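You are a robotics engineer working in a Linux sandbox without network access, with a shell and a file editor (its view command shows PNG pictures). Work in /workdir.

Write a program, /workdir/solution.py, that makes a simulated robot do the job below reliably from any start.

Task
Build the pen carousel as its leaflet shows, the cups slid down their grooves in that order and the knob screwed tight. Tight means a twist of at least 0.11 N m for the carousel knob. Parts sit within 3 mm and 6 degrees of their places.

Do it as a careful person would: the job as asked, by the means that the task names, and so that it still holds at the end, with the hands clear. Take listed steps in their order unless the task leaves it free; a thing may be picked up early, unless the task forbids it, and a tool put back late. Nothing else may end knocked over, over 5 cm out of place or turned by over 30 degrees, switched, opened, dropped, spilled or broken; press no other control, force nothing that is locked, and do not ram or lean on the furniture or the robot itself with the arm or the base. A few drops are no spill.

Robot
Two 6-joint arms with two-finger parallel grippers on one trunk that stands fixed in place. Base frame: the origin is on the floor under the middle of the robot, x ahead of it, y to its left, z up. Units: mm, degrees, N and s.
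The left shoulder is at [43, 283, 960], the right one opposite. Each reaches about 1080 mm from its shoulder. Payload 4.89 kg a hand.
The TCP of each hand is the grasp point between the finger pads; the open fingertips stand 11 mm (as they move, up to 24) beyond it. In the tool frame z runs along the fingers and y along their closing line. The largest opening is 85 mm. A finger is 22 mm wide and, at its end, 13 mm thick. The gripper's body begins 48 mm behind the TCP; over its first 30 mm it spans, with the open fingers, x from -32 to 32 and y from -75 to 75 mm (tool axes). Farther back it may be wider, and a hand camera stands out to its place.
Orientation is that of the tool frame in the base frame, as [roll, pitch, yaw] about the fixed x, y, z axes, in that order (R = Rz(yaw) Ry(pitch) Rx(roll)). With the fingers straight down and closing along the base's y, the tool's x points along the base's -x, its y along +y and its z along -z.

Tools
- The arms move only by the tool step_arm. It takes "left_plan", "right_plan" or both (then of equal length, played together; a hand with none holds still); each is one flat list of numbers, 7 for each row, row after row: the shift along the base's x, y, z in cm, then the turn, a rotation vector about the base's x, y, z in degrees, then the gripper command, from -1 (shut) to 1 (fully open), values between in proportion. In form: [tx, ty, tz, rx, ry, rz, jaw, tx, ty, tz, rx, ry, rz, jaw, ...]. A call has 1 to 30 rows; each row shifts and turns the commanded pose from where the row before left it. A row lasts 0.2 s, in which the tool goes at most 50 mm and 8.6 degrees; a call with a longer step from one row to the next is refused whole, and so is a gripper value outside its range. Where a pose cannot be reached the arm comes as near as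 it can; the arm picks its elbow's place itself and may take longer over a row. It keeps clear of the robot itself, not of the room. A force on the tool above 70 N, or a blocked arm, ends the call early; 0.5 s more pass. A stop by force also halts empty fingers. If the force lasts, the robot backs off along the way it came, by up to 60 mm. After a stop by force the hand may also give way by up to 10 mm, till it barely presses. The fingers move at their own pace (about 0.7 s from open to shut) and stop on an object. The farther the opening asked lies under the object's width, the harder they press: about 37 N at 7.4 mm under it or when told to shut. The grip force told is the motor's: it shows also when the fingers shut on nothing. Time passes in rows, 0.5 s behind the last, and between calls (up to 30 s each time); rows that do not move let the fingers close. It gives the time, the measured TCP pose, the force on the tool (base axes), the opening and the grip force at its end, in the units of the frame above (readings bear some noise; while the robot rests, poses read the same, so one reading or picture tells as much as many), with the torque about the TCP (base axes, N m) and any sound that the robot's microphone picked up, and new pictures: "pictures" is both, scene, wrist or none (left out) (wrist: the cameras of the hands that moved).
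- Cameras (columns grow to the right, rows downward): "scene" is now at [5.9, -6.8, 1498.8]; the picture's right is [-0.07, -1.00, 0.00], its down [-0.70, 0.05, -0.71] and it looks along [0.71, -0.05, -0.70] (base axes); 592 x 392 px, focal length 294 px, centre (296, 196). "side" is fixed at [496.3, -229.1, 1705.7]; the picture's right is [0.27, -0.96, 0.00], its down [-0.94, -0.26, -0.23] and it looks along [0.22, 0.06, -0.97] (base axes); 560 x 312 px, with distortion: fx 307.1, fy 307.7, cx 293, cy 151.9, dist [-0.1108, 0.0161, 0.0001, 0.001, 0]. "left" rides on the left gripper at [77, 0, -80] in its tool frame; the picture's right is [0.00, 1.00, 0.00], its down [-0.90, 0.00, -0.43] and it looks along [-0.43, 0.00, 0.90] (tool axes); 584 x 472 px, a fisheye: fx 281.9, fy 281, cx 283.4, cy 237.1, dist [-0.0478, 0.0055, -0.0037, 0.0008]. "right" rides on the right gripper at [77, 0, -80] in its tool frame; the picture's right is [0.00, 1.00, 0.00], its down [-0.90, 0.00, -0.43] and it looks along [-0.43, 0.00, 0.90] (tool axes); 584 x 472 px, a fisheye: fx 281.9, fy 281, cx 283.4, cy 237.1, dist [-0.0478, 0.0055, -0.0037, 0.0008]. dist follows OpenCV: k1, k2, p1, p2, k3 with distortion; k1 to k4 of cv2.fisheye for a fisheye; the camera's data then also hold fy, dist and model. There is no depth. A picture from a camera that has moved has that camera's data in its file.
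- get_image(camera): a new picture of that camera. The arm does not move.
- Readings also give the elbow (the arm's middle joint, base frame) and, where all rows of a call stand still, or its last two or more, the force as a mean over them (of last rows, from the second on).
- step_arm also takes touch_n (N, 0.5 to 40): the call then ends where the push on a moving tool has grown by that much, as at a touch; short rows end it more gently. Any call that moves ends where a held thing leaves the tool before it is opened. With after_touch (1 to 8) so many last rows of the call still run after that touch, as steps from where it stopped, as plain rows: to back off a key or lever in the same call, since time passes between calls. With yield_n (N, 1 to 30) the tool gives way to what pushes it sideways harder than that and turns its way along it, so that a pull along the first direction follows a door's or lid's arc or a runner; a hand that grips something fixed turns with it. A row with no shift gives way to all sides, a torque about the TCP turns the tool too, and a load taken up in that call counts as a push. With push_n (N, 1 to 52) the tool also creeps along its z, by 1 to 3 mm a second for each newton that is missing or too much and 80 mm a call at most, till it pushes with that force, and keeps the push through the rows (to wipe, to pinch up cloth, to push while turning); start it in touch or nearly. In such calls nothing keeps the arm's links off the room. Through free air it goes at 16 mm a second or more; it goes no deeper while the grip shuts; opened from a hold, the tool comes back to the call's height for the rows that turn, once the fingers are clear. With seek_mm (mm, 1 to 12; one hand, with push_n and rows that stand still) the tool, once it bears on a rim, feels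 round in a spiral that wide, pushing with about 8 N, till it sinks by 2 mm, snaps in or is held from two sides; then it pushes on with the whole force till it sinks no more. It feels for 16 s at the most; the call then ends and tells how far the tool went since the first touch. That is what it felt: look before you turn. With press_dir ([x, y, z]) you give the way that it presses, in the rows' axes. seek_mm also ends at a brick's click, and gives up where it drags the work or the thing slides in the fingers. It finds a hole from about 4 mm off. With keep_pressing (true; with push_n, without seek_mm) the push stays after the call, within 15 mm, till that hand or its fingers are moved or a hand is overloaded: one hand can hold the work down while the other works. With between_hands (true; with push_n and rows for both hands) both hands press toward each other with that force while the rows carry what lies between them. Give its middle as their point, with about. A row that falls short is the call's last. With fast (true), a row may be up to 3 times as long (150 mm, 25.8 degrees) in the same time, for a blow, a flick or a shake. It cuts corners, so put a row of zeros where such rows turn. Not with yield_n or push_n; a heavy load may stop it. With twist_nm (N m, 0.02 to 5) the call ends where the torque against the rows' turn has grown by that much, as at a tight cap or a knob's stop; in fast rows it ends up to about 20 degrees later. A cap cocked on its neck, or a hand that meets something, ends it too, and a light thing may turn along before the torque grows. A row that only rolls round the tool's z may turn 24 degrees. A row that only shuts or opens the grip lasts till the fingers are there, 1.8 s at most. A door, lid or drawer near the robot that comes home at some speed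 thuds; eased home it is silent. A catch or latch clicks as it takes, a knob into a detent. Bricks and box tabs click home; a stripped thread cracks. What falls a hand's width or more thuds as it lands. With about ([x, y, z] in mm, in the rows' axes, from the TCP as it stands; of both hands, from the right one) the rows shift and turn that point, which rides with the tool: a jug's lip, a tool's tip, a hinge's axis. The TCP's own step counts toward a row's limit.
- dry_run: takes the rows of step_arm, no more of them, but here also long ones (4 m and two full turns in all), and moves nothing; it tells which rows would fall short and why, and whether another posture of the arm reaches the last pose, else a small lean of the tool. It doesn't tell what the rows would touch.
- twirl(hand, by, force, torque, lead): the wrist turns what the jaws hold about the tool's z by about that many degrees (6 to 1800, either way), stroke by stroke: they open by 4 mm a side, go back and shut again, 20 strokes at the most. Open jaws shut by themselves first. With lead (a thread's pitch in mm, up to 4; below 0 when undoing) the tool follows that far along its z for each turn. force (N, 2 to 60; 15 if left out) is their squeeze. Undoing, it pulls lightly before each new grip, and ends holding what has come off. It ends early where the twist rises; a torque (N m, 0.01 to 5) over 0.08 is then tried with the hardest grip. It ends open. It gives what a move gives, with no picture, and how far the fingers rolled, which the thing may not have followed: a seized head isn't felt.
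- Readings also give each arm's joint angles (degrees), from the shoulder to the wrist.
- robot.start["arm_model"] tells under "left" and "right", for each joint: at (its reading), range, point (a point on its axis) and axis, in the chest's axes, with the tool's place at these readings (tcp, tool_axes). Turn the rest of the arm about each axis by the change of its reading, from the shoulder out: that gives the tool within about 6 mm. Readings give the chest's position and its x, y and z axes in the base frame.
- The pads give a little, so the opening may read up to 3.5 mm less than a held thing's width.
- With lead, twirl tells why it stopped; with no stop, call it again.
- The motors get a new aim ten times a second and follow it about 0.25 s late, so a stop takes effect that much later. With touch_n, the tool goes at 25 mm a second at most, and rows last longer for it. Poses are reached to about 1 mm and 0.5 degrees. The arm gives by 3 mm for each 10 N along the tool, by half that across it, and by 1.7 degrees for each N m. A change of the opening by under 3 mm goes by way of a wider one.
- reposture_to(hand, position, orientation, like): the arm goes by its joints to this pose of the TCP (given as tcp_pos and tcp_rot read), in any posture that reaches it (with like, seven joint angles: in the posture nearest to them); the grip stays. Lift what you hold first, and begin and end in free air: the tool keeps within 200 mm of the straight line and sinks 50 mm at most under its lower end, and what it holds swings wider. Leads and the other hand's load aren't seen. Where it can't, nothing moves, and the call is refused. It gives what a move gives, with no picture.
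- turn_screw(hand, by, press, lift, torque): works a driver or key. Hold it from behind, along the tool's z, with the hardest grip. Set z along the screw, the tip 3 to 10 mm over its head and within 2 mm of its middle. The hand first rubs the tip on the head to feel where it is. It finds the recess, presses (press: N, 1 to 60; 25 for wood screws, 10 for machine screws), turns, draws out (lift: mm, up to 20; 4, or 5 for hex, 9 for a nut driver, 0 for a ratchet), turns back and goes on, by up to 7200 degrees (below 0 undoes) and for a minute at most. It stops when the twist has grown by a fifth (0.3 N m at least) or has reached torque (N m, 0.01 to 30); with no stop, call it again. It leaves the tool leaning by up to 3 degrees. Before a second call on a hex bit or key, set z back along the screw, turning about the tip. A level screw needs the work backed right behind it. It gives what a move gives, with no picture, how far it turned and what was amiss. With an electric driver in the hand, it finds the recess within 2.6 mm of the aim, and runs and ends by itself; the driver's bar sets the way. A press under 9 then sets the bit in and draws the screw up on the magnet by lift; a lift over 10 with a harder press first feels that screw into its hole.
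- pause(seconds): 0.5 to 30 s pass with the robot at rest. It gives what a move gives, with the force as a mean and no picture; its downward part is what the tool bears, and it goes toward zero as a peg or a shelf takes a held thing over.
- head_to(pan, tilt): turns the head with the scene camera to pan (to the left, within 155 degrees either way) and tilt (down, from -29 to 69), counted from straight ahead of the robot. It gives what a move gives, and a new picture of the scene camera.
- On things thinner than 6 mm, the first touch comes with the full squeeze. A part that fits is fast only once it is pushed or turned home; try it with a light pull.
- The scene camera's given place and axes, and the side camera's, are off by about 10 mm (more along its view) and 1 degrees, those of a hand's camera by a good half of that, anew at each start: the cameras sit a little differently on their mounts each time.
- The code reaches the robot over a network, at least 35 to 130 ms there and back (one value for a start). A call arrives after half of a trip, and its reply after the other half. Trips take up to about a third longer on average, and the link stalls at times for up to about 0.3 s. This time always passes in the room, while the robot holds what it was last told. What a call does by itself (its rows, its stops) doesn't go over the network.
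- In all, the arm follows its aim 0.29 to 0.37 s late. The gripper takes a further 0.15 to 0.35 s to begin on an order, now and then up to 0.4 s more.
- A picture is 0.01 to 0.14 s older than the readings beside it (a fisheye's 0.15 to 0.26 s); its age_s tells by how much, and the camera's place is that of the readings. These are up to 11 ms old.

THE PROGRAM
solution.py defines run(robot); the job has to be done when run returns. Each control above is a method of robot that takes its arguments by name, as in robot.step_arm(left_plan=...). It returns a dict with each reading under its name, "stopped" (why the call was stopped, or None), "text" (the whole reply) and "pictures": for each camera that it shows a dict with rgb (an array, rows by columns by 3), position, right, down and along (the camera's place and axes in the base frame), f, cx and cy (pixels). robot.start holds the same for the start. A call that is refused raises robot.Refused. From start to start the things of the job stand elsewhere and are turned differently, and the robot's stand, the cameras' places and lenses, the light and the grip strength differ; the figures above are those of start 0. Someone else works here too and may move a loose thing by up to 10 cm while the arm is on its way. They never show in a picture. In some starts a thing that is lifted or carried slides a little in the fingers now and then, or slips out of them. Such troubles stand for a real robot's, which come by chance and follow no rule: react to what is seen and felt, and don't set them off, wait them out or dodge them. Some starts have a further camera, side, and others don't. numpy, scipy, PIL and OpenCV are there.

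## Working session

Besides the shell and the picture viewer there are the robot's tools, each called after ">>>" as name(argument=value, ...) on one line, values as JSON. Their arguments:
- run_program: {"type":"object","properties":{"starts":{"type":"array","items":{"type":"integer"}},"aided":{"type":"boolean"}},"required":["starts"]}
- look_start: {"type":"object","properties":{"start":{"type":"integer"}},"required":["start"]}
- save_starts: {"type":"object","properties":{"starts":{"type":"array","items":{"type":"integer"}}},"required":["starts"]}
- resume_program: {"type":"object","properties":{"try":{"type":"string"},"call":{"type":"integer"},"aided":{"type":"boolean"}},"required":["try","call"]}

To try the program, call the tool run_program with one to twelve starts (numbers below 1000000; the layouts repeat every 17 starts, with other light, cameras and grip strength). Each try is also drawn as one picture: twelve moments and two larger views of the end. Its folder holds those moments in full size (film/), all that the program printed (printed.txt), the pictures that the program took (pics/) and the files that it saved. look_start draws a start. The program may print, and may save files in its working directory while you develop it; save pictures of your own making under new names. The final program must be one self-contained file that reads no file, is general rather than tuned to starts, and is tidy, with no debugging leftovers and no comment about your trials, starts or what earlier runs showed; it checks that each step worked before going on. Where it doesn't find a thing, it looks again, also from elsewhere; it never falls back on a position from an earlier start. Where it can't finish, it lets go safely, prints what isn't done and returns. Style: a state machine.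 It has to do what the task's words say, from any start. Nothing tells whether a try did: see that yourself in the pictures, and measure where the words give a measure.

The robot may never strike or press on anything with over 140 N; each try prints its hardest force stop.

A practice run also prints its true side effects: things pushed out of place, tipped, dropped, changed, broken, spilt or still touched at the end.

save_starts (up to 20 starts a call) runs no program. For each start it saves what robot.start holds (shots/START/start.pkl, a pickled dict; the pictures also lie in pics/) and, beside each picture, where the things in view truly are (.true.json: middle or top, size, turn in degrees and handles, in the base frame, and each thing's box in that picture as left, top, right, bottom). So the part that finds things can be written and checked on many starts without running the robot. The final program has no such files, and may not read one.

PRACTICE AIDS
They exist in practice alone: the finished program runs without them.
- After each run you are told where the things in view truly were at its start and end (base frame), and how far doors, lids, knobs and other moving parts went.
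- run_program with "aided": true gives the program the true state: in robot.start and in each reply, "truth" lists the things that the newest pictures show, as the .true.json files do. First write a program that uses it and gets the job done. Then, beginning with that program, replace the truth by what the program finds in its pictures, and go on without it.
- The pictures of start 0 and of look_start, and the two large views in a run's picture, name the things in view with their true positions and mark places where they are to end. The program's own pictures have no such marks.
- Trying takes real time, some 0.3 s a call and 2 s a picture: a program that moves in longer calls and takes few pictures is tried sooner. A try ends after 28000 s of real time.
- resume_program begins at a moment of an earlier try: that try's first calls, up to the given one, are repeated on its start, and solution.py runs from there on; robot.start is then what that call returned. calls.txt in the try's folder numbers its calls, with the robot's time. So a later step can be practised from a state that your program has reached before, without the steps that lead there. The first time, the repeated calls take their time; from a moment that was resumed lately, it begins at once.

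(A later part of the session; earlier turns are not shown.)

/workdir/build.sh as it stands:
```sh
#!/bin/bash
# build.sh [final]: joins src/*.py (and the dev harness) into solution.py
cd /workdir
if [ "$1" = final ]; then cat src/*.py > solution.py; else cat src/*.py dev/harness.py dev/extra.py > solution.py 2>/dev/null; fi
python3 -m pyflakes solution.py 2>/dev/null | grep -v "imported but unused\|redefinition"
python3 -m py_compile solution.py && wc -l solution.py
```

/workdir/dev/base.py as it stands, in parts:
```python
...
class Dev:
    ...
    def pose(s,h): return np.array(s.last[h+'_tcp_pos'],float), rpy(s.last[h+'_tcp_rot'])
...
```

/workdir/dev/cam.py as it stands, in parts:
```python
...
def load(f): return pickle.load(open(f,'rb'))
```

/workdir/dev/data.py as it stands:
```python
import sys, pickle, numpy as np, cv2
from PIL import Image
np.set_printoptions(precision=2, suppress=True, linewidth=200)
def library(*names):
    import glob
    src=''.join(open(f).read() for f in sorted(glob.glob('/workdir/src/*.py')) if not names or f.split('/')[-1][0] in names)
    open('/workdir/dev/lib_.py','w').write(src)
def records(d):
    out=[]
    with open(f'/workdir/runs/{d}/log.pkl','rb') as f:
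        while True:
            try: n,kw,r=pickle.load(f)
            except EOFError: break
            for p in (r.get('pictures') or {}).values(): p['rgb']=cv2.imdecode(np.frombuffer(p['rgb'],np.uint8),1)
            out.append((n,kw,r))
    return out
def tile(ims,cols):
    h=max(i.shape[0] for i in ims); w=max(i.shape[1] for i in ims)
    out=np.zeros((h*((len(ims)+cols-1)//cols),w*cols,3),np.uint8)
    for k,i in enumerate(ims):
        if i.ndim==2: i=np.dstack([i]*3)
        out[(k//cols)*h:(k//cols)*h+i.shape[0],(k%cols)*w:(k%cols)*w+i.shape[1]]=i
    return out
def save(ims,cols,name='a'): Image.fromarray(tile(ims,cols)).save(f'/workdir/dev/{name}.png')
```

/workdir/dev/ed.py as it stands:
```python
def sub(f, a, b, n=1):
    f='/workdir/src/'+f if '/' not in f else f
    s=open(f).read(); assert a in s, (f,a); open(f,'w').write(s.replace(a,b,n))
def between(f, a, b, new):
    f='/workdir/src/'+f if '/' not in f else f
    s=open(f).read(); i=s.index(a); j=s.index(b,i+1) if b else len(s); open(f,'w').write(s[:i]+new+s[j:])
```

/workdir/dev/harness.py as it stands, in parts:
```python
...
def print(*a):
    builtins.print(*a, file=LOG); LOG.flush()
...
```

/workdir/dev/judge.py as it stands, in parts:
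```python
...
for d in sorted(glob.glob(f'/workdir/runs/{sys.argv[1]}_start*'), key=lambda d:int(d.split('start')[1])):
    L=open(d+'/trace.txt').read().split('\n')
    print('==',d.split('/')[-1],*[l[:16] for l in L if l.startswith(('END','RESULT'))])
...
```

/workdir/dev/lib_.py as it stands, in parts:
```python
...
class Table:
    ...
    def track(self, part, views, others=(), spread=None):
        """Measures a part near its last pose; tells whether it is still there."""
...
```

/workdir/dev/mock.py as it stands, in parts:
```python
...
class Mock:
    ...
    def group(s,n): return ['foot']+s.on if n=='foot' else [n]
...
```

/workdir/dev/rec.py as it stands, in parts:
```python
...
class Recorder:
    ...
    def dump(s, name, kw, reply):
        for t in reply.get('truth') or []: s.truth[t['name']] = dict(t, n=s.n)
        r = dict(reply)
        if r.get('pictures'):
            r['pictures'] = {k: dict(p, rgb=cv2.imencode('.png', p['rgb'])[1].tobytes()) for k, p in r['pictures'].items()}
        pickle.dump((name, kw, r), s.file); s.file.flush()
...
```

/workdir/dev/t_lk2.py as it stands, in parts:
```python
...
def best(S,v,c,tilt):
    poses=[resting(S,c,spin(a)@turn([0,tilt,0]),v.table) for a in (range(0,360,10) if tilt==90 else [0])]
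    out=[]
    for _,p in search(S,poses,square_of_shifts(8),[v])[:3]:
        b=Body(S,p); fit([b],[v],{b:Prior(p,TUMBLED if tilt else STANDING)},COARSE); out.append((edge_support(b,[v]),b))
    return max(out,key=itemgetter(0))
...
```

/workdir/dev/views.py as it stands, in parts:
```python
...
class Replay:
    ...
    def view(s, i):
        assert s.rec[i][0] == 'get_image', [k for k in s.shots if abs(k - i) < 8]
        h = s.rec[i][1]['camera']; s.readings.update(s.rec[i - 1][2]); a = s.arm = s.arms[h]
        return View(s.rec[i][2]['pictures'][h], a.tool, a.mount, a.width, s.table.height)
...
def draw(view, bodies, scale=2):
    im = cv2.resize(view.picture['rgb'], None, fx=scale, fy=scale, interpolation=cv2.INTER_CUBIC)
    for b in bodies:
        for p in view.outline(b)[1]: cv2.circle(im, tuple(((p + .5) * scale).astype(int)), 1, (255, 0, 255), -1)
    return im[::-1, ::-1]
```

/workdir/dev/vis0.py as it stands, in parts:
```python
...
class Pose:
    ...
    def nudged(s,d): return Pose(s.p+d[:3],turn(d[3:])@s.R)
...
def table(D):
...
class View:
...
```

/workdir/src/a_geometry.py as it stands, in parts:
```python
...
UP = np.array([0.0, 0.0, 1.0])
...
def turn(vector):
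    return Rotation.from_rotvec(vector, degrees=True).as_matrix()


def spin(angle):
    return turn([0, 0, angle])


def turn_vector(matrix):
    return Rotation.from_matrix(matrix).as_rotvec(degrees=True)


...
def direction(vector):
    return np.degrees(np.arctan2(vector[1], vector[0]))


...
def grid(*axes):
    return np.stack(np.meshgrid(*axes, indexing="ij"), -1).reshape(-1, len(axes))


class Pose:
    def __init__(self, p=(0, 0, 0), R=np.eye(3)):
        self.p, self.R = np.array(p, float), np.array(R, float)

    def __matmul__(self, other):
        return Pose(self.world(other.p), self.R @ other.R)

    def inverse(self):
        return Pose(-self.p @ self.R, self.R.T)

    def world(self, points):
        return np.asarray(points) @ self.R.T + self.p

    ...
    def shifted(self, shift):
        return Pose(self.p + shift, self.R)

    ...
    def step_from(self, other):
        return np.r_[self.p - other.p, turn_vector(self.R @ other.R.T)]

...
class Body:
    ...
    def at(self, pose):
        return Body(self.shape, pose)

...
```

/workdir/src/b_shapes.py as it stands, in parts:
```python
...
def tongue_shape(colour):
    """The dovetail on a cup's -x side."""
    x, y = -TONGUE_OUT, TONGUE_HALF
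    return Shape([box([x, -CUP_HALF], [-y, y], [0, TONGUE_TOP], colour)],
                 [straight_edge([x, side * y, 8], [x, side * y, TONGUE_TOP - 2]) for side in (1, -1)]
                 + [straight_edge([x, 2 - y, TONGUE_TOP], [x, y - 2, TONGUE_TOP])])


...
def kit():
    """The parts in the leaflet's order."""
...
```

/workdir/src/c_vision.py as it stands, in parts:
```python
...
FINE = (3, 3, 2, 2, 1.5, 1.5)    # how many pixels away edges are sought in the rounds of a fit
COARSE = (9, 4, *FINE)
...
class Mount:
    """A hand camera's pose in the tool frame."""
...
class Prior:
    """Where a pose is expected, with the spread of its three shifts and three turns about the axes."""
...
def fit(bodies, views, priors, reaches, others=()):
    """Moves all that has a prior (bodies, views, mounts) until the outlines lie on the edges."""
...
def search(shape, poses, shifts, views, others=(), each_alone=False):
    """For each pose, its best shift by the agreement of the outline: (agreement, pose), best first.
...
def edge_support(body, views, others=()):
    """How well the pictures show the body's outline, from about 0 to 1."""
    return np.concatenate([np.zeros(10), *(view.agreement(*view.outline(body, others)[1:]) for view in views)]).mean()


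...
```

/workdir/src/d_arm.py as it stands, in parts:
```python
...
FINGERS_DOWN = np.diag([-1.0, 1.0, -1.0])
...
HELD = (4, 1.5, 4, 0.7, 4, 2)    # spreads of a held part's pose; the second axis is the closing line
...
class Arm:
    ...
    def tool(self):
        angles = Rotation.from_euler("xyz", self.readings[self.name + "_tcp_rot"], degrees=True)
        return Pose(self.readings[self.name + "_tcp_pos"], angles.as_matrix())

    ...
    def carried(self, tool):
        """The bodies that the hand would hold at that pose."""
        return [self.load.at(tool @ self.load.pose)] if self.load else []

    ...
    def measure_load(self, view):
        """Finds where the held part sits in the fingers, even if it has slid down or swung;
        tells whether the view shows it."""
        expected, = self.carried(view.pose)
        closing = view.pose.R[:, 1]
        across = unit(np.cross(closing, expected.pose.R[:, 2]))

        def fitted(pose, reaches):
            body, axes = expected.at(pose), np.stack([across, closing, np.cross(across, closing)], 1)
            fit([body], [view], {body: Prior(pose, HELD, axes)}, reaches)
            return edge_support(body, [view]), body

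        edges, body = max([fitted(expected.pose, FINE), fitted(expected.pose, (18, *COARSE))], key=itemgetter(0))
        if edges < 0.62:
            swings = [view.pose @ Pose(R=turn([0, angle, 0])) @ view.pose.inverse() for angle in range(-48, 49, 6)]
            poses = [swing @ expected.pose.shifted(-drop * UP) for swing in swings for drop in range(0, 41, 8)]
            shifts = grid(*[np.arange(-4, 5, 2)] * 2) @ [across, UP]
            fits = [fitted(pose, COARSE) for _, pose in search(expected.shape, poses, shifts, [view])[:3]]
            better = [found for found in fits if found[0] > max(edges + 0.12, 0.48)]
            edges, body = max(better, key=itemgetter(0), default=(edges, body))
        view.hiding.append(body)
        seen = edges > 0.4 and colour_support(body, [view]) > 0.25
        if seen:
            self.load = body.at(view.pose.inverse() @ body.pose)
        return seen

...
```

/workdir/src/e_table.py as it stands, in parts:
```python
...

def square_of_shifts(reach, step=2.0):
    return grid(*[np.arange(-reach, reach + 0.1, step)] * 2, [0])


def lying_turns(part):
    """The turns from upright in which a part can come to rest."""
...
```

```bash
cd /workdir/dev && cat > t_load.py <<'E'
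"""t_load.py RUN part grip_call shots...: replays measure_load and draws it"""
from views import *
import views
R=Replay(sys.argv[1]); part=R.part[sys.argv[2]]
print([k for k in R.shots if k>int(sys.argv[3])-8][:14])
E
python3 - <<'E'
from views import *
ims=[]
for run,name,look,grip,shots in (('026_start137','red cup',144,148,(156,160,171,238)),('026_start144','blue cup',295,298,(309,318))):
    R=Replay(run); part=R.part[name]; print([k for k in R.shots if k>look-3][:16])
    near=lambda i:min(R.shots,key=lambda k:abs(k-i))
    v=R.view(near(look)); R.table.track(part,[v]); print(part.body.pose.p, part.votes)
    R.readings.update(R.rec[grip][2]); arm=R.arm
    arm.load=part.body.at(arm.tool.inverse()@part.body.pose); print('grip',arm.load.pose.p,arm.width)
    for i in shots:
        v=R.view(near(i)); ok=arm.measure_load(v); v.hiding.pop(); b,=arm.carried(v.pose)
        print(near(i),ok,arm.load.pose.p,turn_vector(arm.load.pose.R@FINGERS_DOWN), 'tilt',b.pose.tilt)
        ims.append(draw(v,[b],2)[40:640,260:900])
save(ims,3)
E
```

```text
[144, 156, 162, 171, 177, 183, 190, 198, 206, 215, 222, 229, 238, 244, 248, 261]
[ 659.27 -267.88  730.09] [ 0.89 -1.36 -0.31 -1.26 -2.44 -3.33 -2.49 -3.29]
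grip [  0.88   0.64 100.21] 50.0
156 True [  0.31   0.14 105.63] [ 0.1  -0.29  0.03] tilt 1.0237241974894797
162 True [  0.19  -0.12 105.7 ] [ 0.29 -0.33  0.17] tilt 1.8971627585957667
171 True [  0.03  -0.13 105.69] [ 0.29 -0.42  0.21] tilt 2.2594366834265056
238 True [  0.     0.15 109.61] [ 0.11 -0.79  0.05] tilt 2.392198492375654
[295, 305, 310, 318, 322, 328, 332, 336, 340, 349, 353, 361, 367, 378, 383, 389]
[ 743.86 -420.44  729.38] [ 0.8  -0.6   0.   -0.61 -1.11 -2.58 -1.93 -2.68]
grip [-0.26 -0.09 63.23] 50.0
310 True [-0.1   0.04 63.21] [ 0.35 -0.06  0.27] tilt 0.2430666803527447
318 True [-0.59  0.24 69.47] [ 0.11 -0.81  0.2 ] tilt 0.8314906091900741
```

View /workdir/dev/a.png

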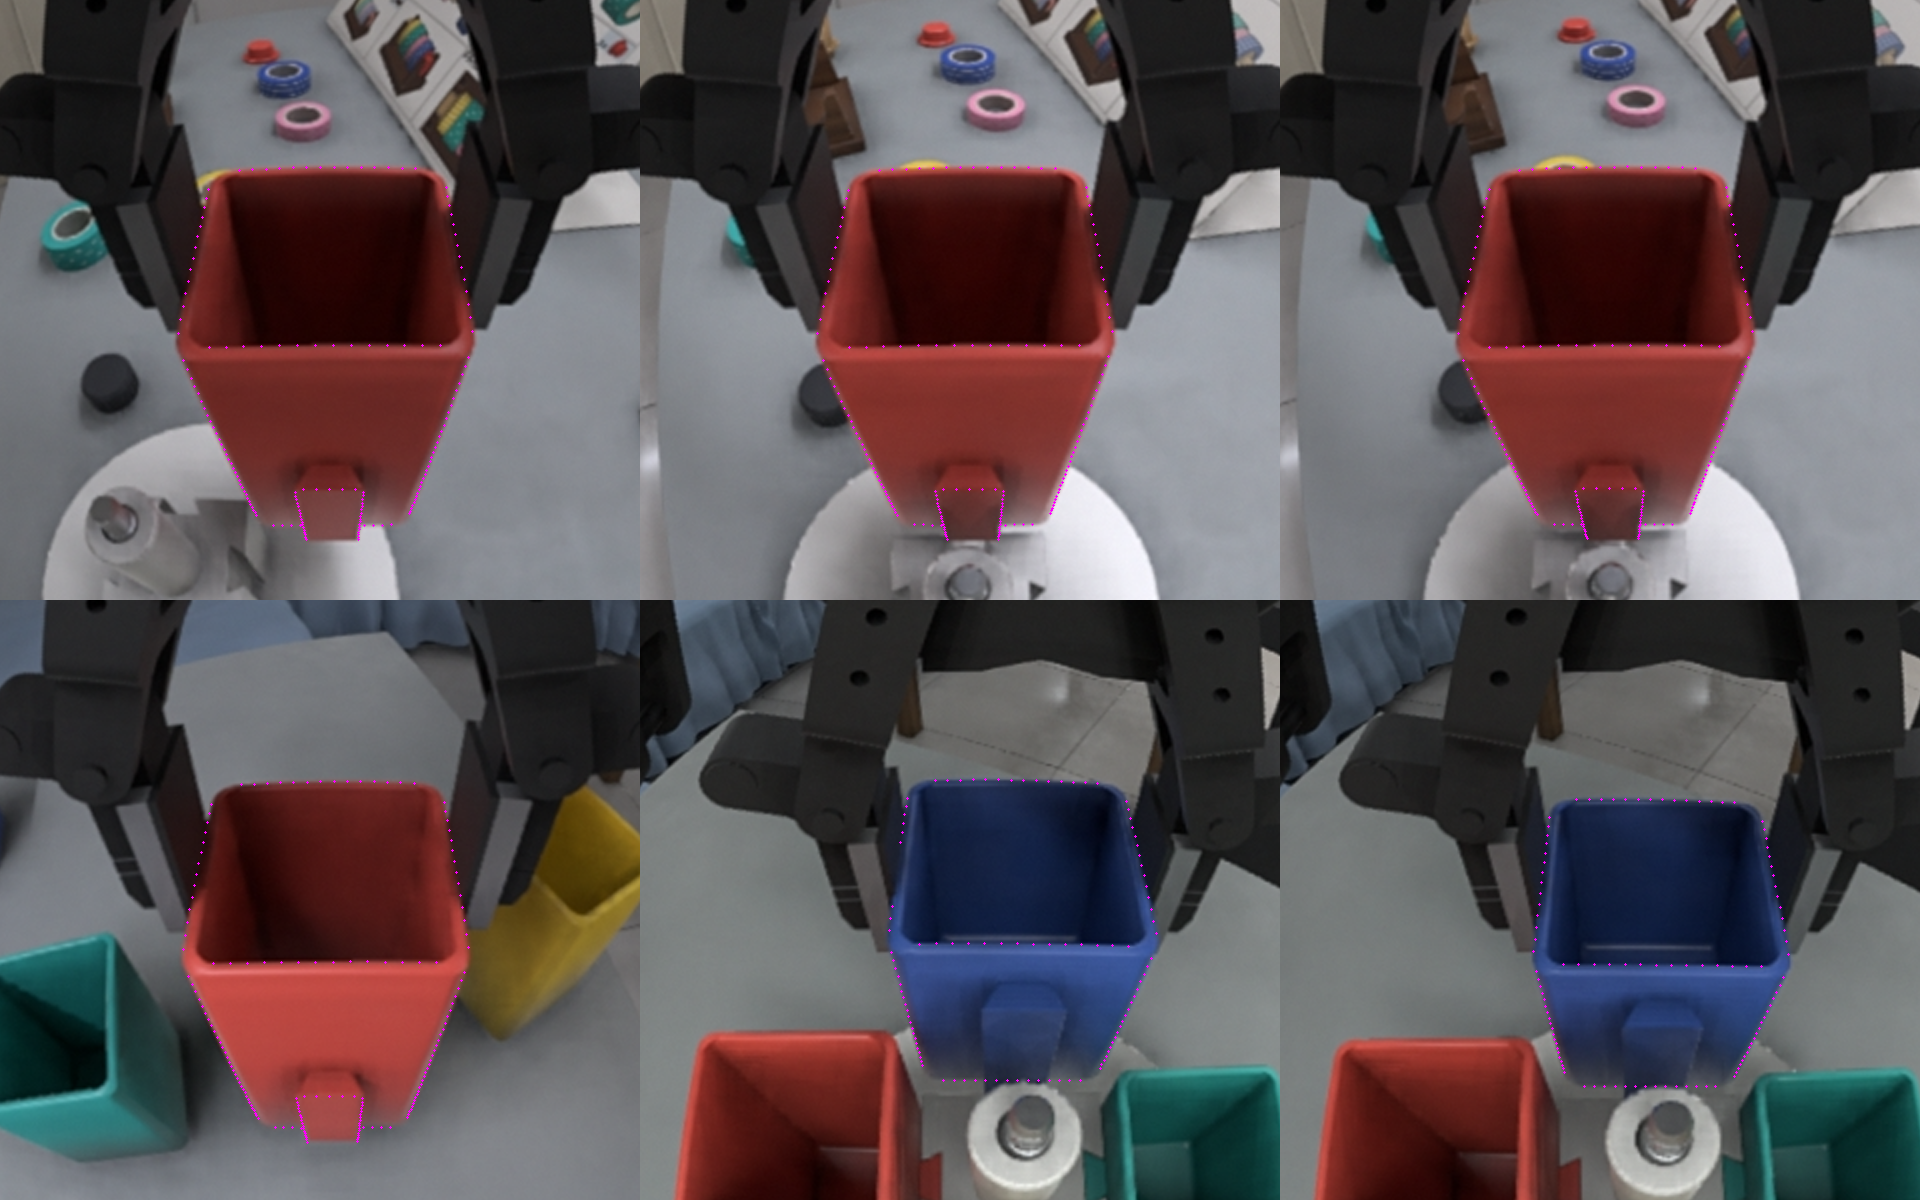

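```bash
cd /workdir/dev && cat > held_set.py <<'E'
"""collects held-part views with reference poses from recorded runs -> held_N.pkl"""
from views import *
import re, pickle
cv2.setNumThreads(1)
out=[]
for d in sorted(glob.glob('/workdir/runs/02[456]_start*'))[int(sys.argv[1])::2]:
    try: R=Replay(d.split('/')[-1])
    except Exception as e: print(d,e); continue
    L=open(d+'/trace.txt').read().split('\n')
    for k,l in enumerate(L[:-1]):
        m=re.match(r'\[(\d+) t=\d+\] (mate|carry) (\w+) (.*)',l); m2=re.search(r'load True .* at \[(.*?)\] step',L[k+1])
        if not(m and m2): continue
        i=min(s for s in R.shots if s>int(m.group(1))); name=m.group(4); v=R.view(i); part=R.part[name]
        shape=part.plain+tongue_shape(part.colour) if part.is_cup else part.plain
        p=v.pose.world(np.array(m2.group(1).split(),float)); y=direction(v.pose.R[:,1]); best=(-1,)
        poses=[Pose(p,spin(y+a)) for a in (range(0,360,90) if part.is_cup else range(0,90,5) if part.period else [0])]
        for _,pose in search(shape,poses,grid(*[[-1.5,0,1.5]]*3),[v])[:2]:
            for dz in (0,-2,2):
                b=Body(shape,pose.shifted(dz*UP)); fit([b],[v],{b:Prior(b.pose,(2,2,2,1,1,2))},COARSE); e=edge_support(b,[v])
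                if e>best[0]: best=(e,b.pose)
        out.append(dict(run=d[-12:],i=i,name=name,pic=dict(v.picture,rgb=cv2.imencode('.png',v.picture['rgb'])[1].tobytes()),tool=(v.pose.p,v.pose.R),mount=(v.mount.pose.p,v.mount.pose.R),width=R.arm.width,table=v.table,e=best[0],ref=(best[1].p,best[1].R)))
pickle.dump(out,open(f'/tmp/held_{sys.argv[1]}.pkl','wb')); print(len(out))
E
(OMP_NUM_THREADS=1 python3 held_set.py 0 & OMP_NUM_THREADS=1 python3 held_set.py 1; wait); ls -la /tmp/held_*
```

```text
225
240
-rw-r--r-- 1 agent agent 85825473 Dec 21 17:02 /tmp/held_0.pkl
-rw-r--r-- 1 agent agent 79975037 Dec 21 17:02 /tmp/held_1.pkl
```

```bash
cd /workdir/dev && cat > t_held.py <<'E'
"""t_held.py HALF [maxslide]: how often measure_load finds the reference after a slide"""
from views import *
import pickle, collections
cv2.setNumThreads(1)
S=pickle.load(open(f'/tmp/held_{sys.argv[1]}.pkl','rb')); rng=np.random.default_rng(1); P={p.name:p for p in kit()}
stats=collections.defaultdict(list); t0=time.process_time()
for s in S:
    part=P[s['name']]; shape=part.plain+tongue_shape(part.colour) if part.is_cup else part.plain
    pic=dict(s['pic'],rgb=cv2.imdecode(np.frombuffer(s['pic']['rgb'],np.uint8),1)); tool=Pose(*s['tool']); ref=Pose(*s['ref'])
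    for slide in (0,rng.uniform(3,9),rng.uniform(9,20) if part.name not in('ring','knob') else rng.uniform(3,9)):
        v=View(pic,tool,Mount(Pose(*s['mount'])),s['width'],s['table']); arm=Arm.__new__(Arm)
        arm.load=Body(shape,tool.inverse()@ref.nudged(np.r_[rng.normal(size=2)*.8,slide+rng.normal()*.7,rng.normal(size=3)*.4]))
        ok=arm.measure_load(v); got=tool@arm.load.pose; d=got.step_from(ref); e=edge_support(Body(shape,got),[View(pic,tool,v.mount,s['width'],s['table'])])
        bad=np.hypot(*d[:2])>1.2 or abs(d[2])>2.5
        stats['cup' if part.is_cup else part.name,'none' if slide==0 else 'small' if slide<9 else 'big'].append((bad,not ok,np.hypot(*d[:2])>5,e-s['e']))
        if (bad or not ok) and len(sys.argv)>2: print(s['run'],s['i'],s['name'],'slide %.0f'%slide,ok,d,'e %.2f ref %.2f'%(e,s['e']))
for k in sorted(stats): a=np.array(stats[k],float); print(k,len(a),'bad %d unseen %d gross %d  de %.3f'%(*a[:,:3].sum(0),a[:,3].mean()))
print('cpu per call %.2f'%((time.process_time()-t0)/len(S)/3))
E
export OMP_NUM_THREADS=1; (python3 t_held.py 0 > /tmp/o0 & python3 t_held.py 1 >/tmp/o1; wait); paste /tmp/o0 /tmp/o1
```

```text
('cup', 'big') 138 bad 24 unseen 0 gross 10  de -0.016	('cup', 'big') 131 bad 15 unseen 0 gross 6  de -0.008
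('cup', 'none') 138 bad 2 unseen 0 gross 0  de -0.001	('cup', 'none') 131 bad 7 unseen 0 gross 0  de -0.001
('cup', 'small') 138 bad 25 unseen 0 gross 13  de -0.025	('cup', 'small') 131 bad 32 unseen 0 gross 12  de -0.032
('knob', 'none') 34 bad 1 unseen 0 gross 0  de 0.001	('knob', 'none') 30 bad 0 unseen 0 gross 0  de 0.001
('knob', 'small') 68 bad 9 unseen 0 gross 1  de -0.004	('knob', 'small') 60 bad 3 unseen 0 gross 0  de -0.002
('ring', 'none') 34 bad 0 unseen 0 gross 0  de 0.002	('ring', 'none') 33 bad 0 unseen 0 gross 0  de 0.003
('ring', 'small') 68 bad 4 unseen 0 gross 0  de -0.005	('ring', 'small') 66 bad 4 unseen 0 gross 0  de -0.005
('turntable', 'big') 34 bad 0 unseen 0 gross 0  de -0.001	('turntable', 'big') 31 bad 0 unseen 0 gross 0  de -0.001
('turntable', 'none') 34 bad 0 unseen 0 gross 0  de 0.000	('turntable', 'none') 31 bad 0 unseen 0 gross 0  de -0.000
('turntable', 'small') 34 bad 0 unseen 0 gross 0  de -0.002	('turntable', 'small') 31 bad 0 unseen 0 gross 0  de -0.009
cpu per call 0.41	cpu per call 0.42
```

```bash
cd /workdir && cp -r src dev/src_backup_026 && PYTHONPATH=dev python3 - <<'E'
from ed import *
between('d_arm.py', '        def fitted(pose, reaches):', '        view.hiding.append(body)', '''        def fitted(pose, reaches):
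            body, axes = expected.at(pose), np.stack([across, closing, np.cross(across, closing)], 1)
            fit([body], [view], {body: Prior(pose, HELD, axes)}, reaches)
            return edge_support(body, [view]), body

        def likeliest(angles, drops, shifts):
            swings = [view.pose @ Pose(R=turn([0, angle, 0])) @ view.pose.inverse() for angle in angles]
            poses = [swing @ expected.pose.shifted(-drop * UP) for swing in swings for drop in drops]
            return [pose for _, pose in search(expected.shape, poses, shifts, [view])[:3]]

        starts = [expected.pose, *likeliest([0], np.arange(-4.5, 26, 1.5), square_of_shifts(4, 0.8))]
        edges, body = max((fitted(pose, FINE) for pose in starts), key=itemgetter(0))
        if edges < 0.62:
            starts = likeliest(range(-48, 49, 6), range(0, 41, 8), grid(*[np.arange(-4, 5, 2)] * 2) @ [across, UP])
            fits = [fitted(pose, COARSE) for pose in starts]
            better = [found for found in fits if found[0] > max(edges + 0.12, 0.48)]
            edges, body = max(better, key=itemgetter(0), default=(edges, body))
''')
sub('e_table.py', '''def square_of_shifts(reach, step=2.0):
    return grid(*[np.arange(-reach, reach + 0.1, step)] * 2, [0])


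''', '')
sub('a_geometry.py', '''class Pose:''', '''def square_of_shifts(reach, step=2.0):
    return grid(*[np.arange(-reach, reach + 0.1, step)] * 2, [0])


class Pose:''')
E
cd dev; export OMP_NUM_THREADS=1; (python3 t_held.py 0 v > /tmp/o0 & python3 t_held.py 1 v >/tmp/o1; wait); paste <(tail -11 /tmp/o0) <(tail -11 /tmp/o1); grep -h start /tmp/o0 /tmp/o1 | cut -c1-130 | head -50
```

```text
('cup', 'big') 138 bad 4 unseen 0 gross 0  de 0.000	('cup', 'big') 131 bad 7 unseen 0 gross 0  de 0.001
('cup', 'none') 138 bad 2 unseen 0 gross 0  de 0.000	('cup', 'none') 131 bad 4 unseen 0 gross 0  de 0.001
('cup', 'small') 138 bad 3 unseen 0 gross 0  de 0.000	('cup', 'small') 131 bad 6 unseen 0 gross 0  de 0.000
('knob', 'none') 34 bad 0 unseen 0 gross 0  de 0.002	('knob', 'none') 30 bad 0 unseen 0 gross 0  de 0.002
('knob', 'small') 68 bad 0 unseen 0 gross 0  de 0.002	('knob', 'small') 60 bad 0 unseen 0 gross 0  de 0.002
('ring', 'none') 34 bad 0 unseen 0 gross 0  de 0.004	('ring', 'none') 33 bad 0 unseen 0 gross 0  de 0.005
('ring', 'small') 68 bad 0 unseen 0 gross 0  de 0.005	('ring', 'small') 66 bad 0 unseen 0 gross 0  de 0.006
('turntable', 'big') 34 bad 0 unseen 0 gross 0  de -0.000	('turntable', 'big') 31 bad 0 unseen 0 gross 0  de -0.000
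('turntable', 'none') 34 bad 0 unseen 0 gross 0  de 0.000	('turntable', 'none') 31 bad 0 unseen 0 gross 0  de 0.000
('turntable', 'small') 34 bad 0 unseen 0 gross 0  de 0.001	('turntable', 'small') 31 bad 0 unseen 0 gross 0  de -0.000
cpu per call 0.39	cpu per call 0.38
024_start118 216 teal cup slide 8 True [ 0.28 -1.54 -0.78 -0.57  0.01 -1.06] e 0.79 ref 0.81
025_start130 227 blue cup slide 15 True [ 1.2  -0.1   0.12 -0.16 -1.94  0.14] e 0.74 ref 0.76
025_start132 189 yellow cup slide 0 True [-0.62  1.65 -0.72  0.94  0.03 -0.27] e 0.85 ref 0.81
025_start132 189 yellow cup slide 6 True [-0.59  1.7  -0.68  0.98  0.02 -0.39] e 0.85 ref 0.81
025_start132 189 yellow cup slide 16 True [-0.58  1.76 -0.69  1.03  0.   -0.4 ] e 0.85 ref 0.81
026_start139 176 yellow cup slide 4 True [-0.45  1.32 -1.2   0.55 -0.14 -0.13] e 0.80 ref 0.80
026_start139 232 teal cup slide 0 True [-1.28 -1.35 -1.92 -0.33  0.01 -0.1 ] e 0.77 ref 0.76
026_start139 232 teal cup slide 18 True [-2.1  -0.01 -1.4   0.43  0.96 -0.93] e 0.75 ref 0.76
026_start149 194 teal cup slide 14 True [ 0.74  0.96  0.3   0.53 -0.64  0.09] e 0.81 ref 0.81
024_start119 129 red cup slide 0 True [-1.29 -1.27 -0.83 -0.23  0.28 -2.08] e 0.80 ref 0.78
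024_start119 129 red cup slide 17 True [ 1.15 -1.48 -0.56 -0.51 -0.57  1.  ] e 0.80 ref 0.78
024_start125 230 teal cup slide 0 True [-1.58  1.54  1.15  0.54  0.64  0.31] e 0.77 ref 0.77
024_start125 230 teal cup slide 6 True [-1.54  1.55  1.14  0.55  0.6   0.33] e 0.77 ref 0.77
024_start125 286 blue cup slide 11 True [ 1.59  1.76 -0.95  1.08 -0.64 -0.08] e 0.80 ref 0.78
025_start129 140 red cup slide 13 True [-1.05 -1.12 -0.47 -0.38  0.66 -0.76] e 0.83 ref 0.82
026_start137 162 red cup slide 0 True [ 0.56 -1.88  0.32 -0.98 -0.47 -0.23] e 0.82 ref 0.80
026_start137 162 red cup slide 5 True [-0.05 -1.43 -1.32 -1.16  0.06  0.06] e 0.81 ref 0.80
026_start137 162 red cup slide 13 True [ 0.62 -2.02  0.5  -1.01 -0.58 -0.34] e 0.82 ref 0.80
026_start140 175 yellow cup slide 15 True [-1.19  1.55 -1.05  0.6   0.23  0.3 ] e 0.84 ref 0.82
026_start142 266 teal cup slide 6 True [-0.37  1.29  1.05  0.9  -0.24  0.05] e 0.85 ref 0.88
026_start144 169 red cup slide 9 True [ 2.46  1.53  0.12  0.9  -1.57  0.83] e 0.80 ref 0.81
026_start144 197 yellow cup slide 8 True [ 1.   -0.99 -0.27 -0.79 -0.58 -0.71] e 0.81 ref 0.82
026_start144 197 yellow cup slide 11 True [ 1.14 -1.07 -0.29 -0.87 -0.67 -0.72] e 0.81 ref 0.82
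026_start144 230 teal cup slide 0 True [ 0.47 -0.13  6.65  0.31 -0.83 -0.12] e 0.78 ref 0.75
026_start144 230 teal cup slide 6 True [ 0.46 -0.3   7.11  0.23 -0.55 -0.08] e 0.79 ref 0.75
026_start144 230 teal cup slide 19 True [ 0.4  -0.32  7.06  0.17 -0.47  0.08] e 0.79 ref 0.75
```

```bash
cd /workdir && ./build.sh && cat >> dev/judge.py <<'E'
E
```

```text
2014 solution.py
```

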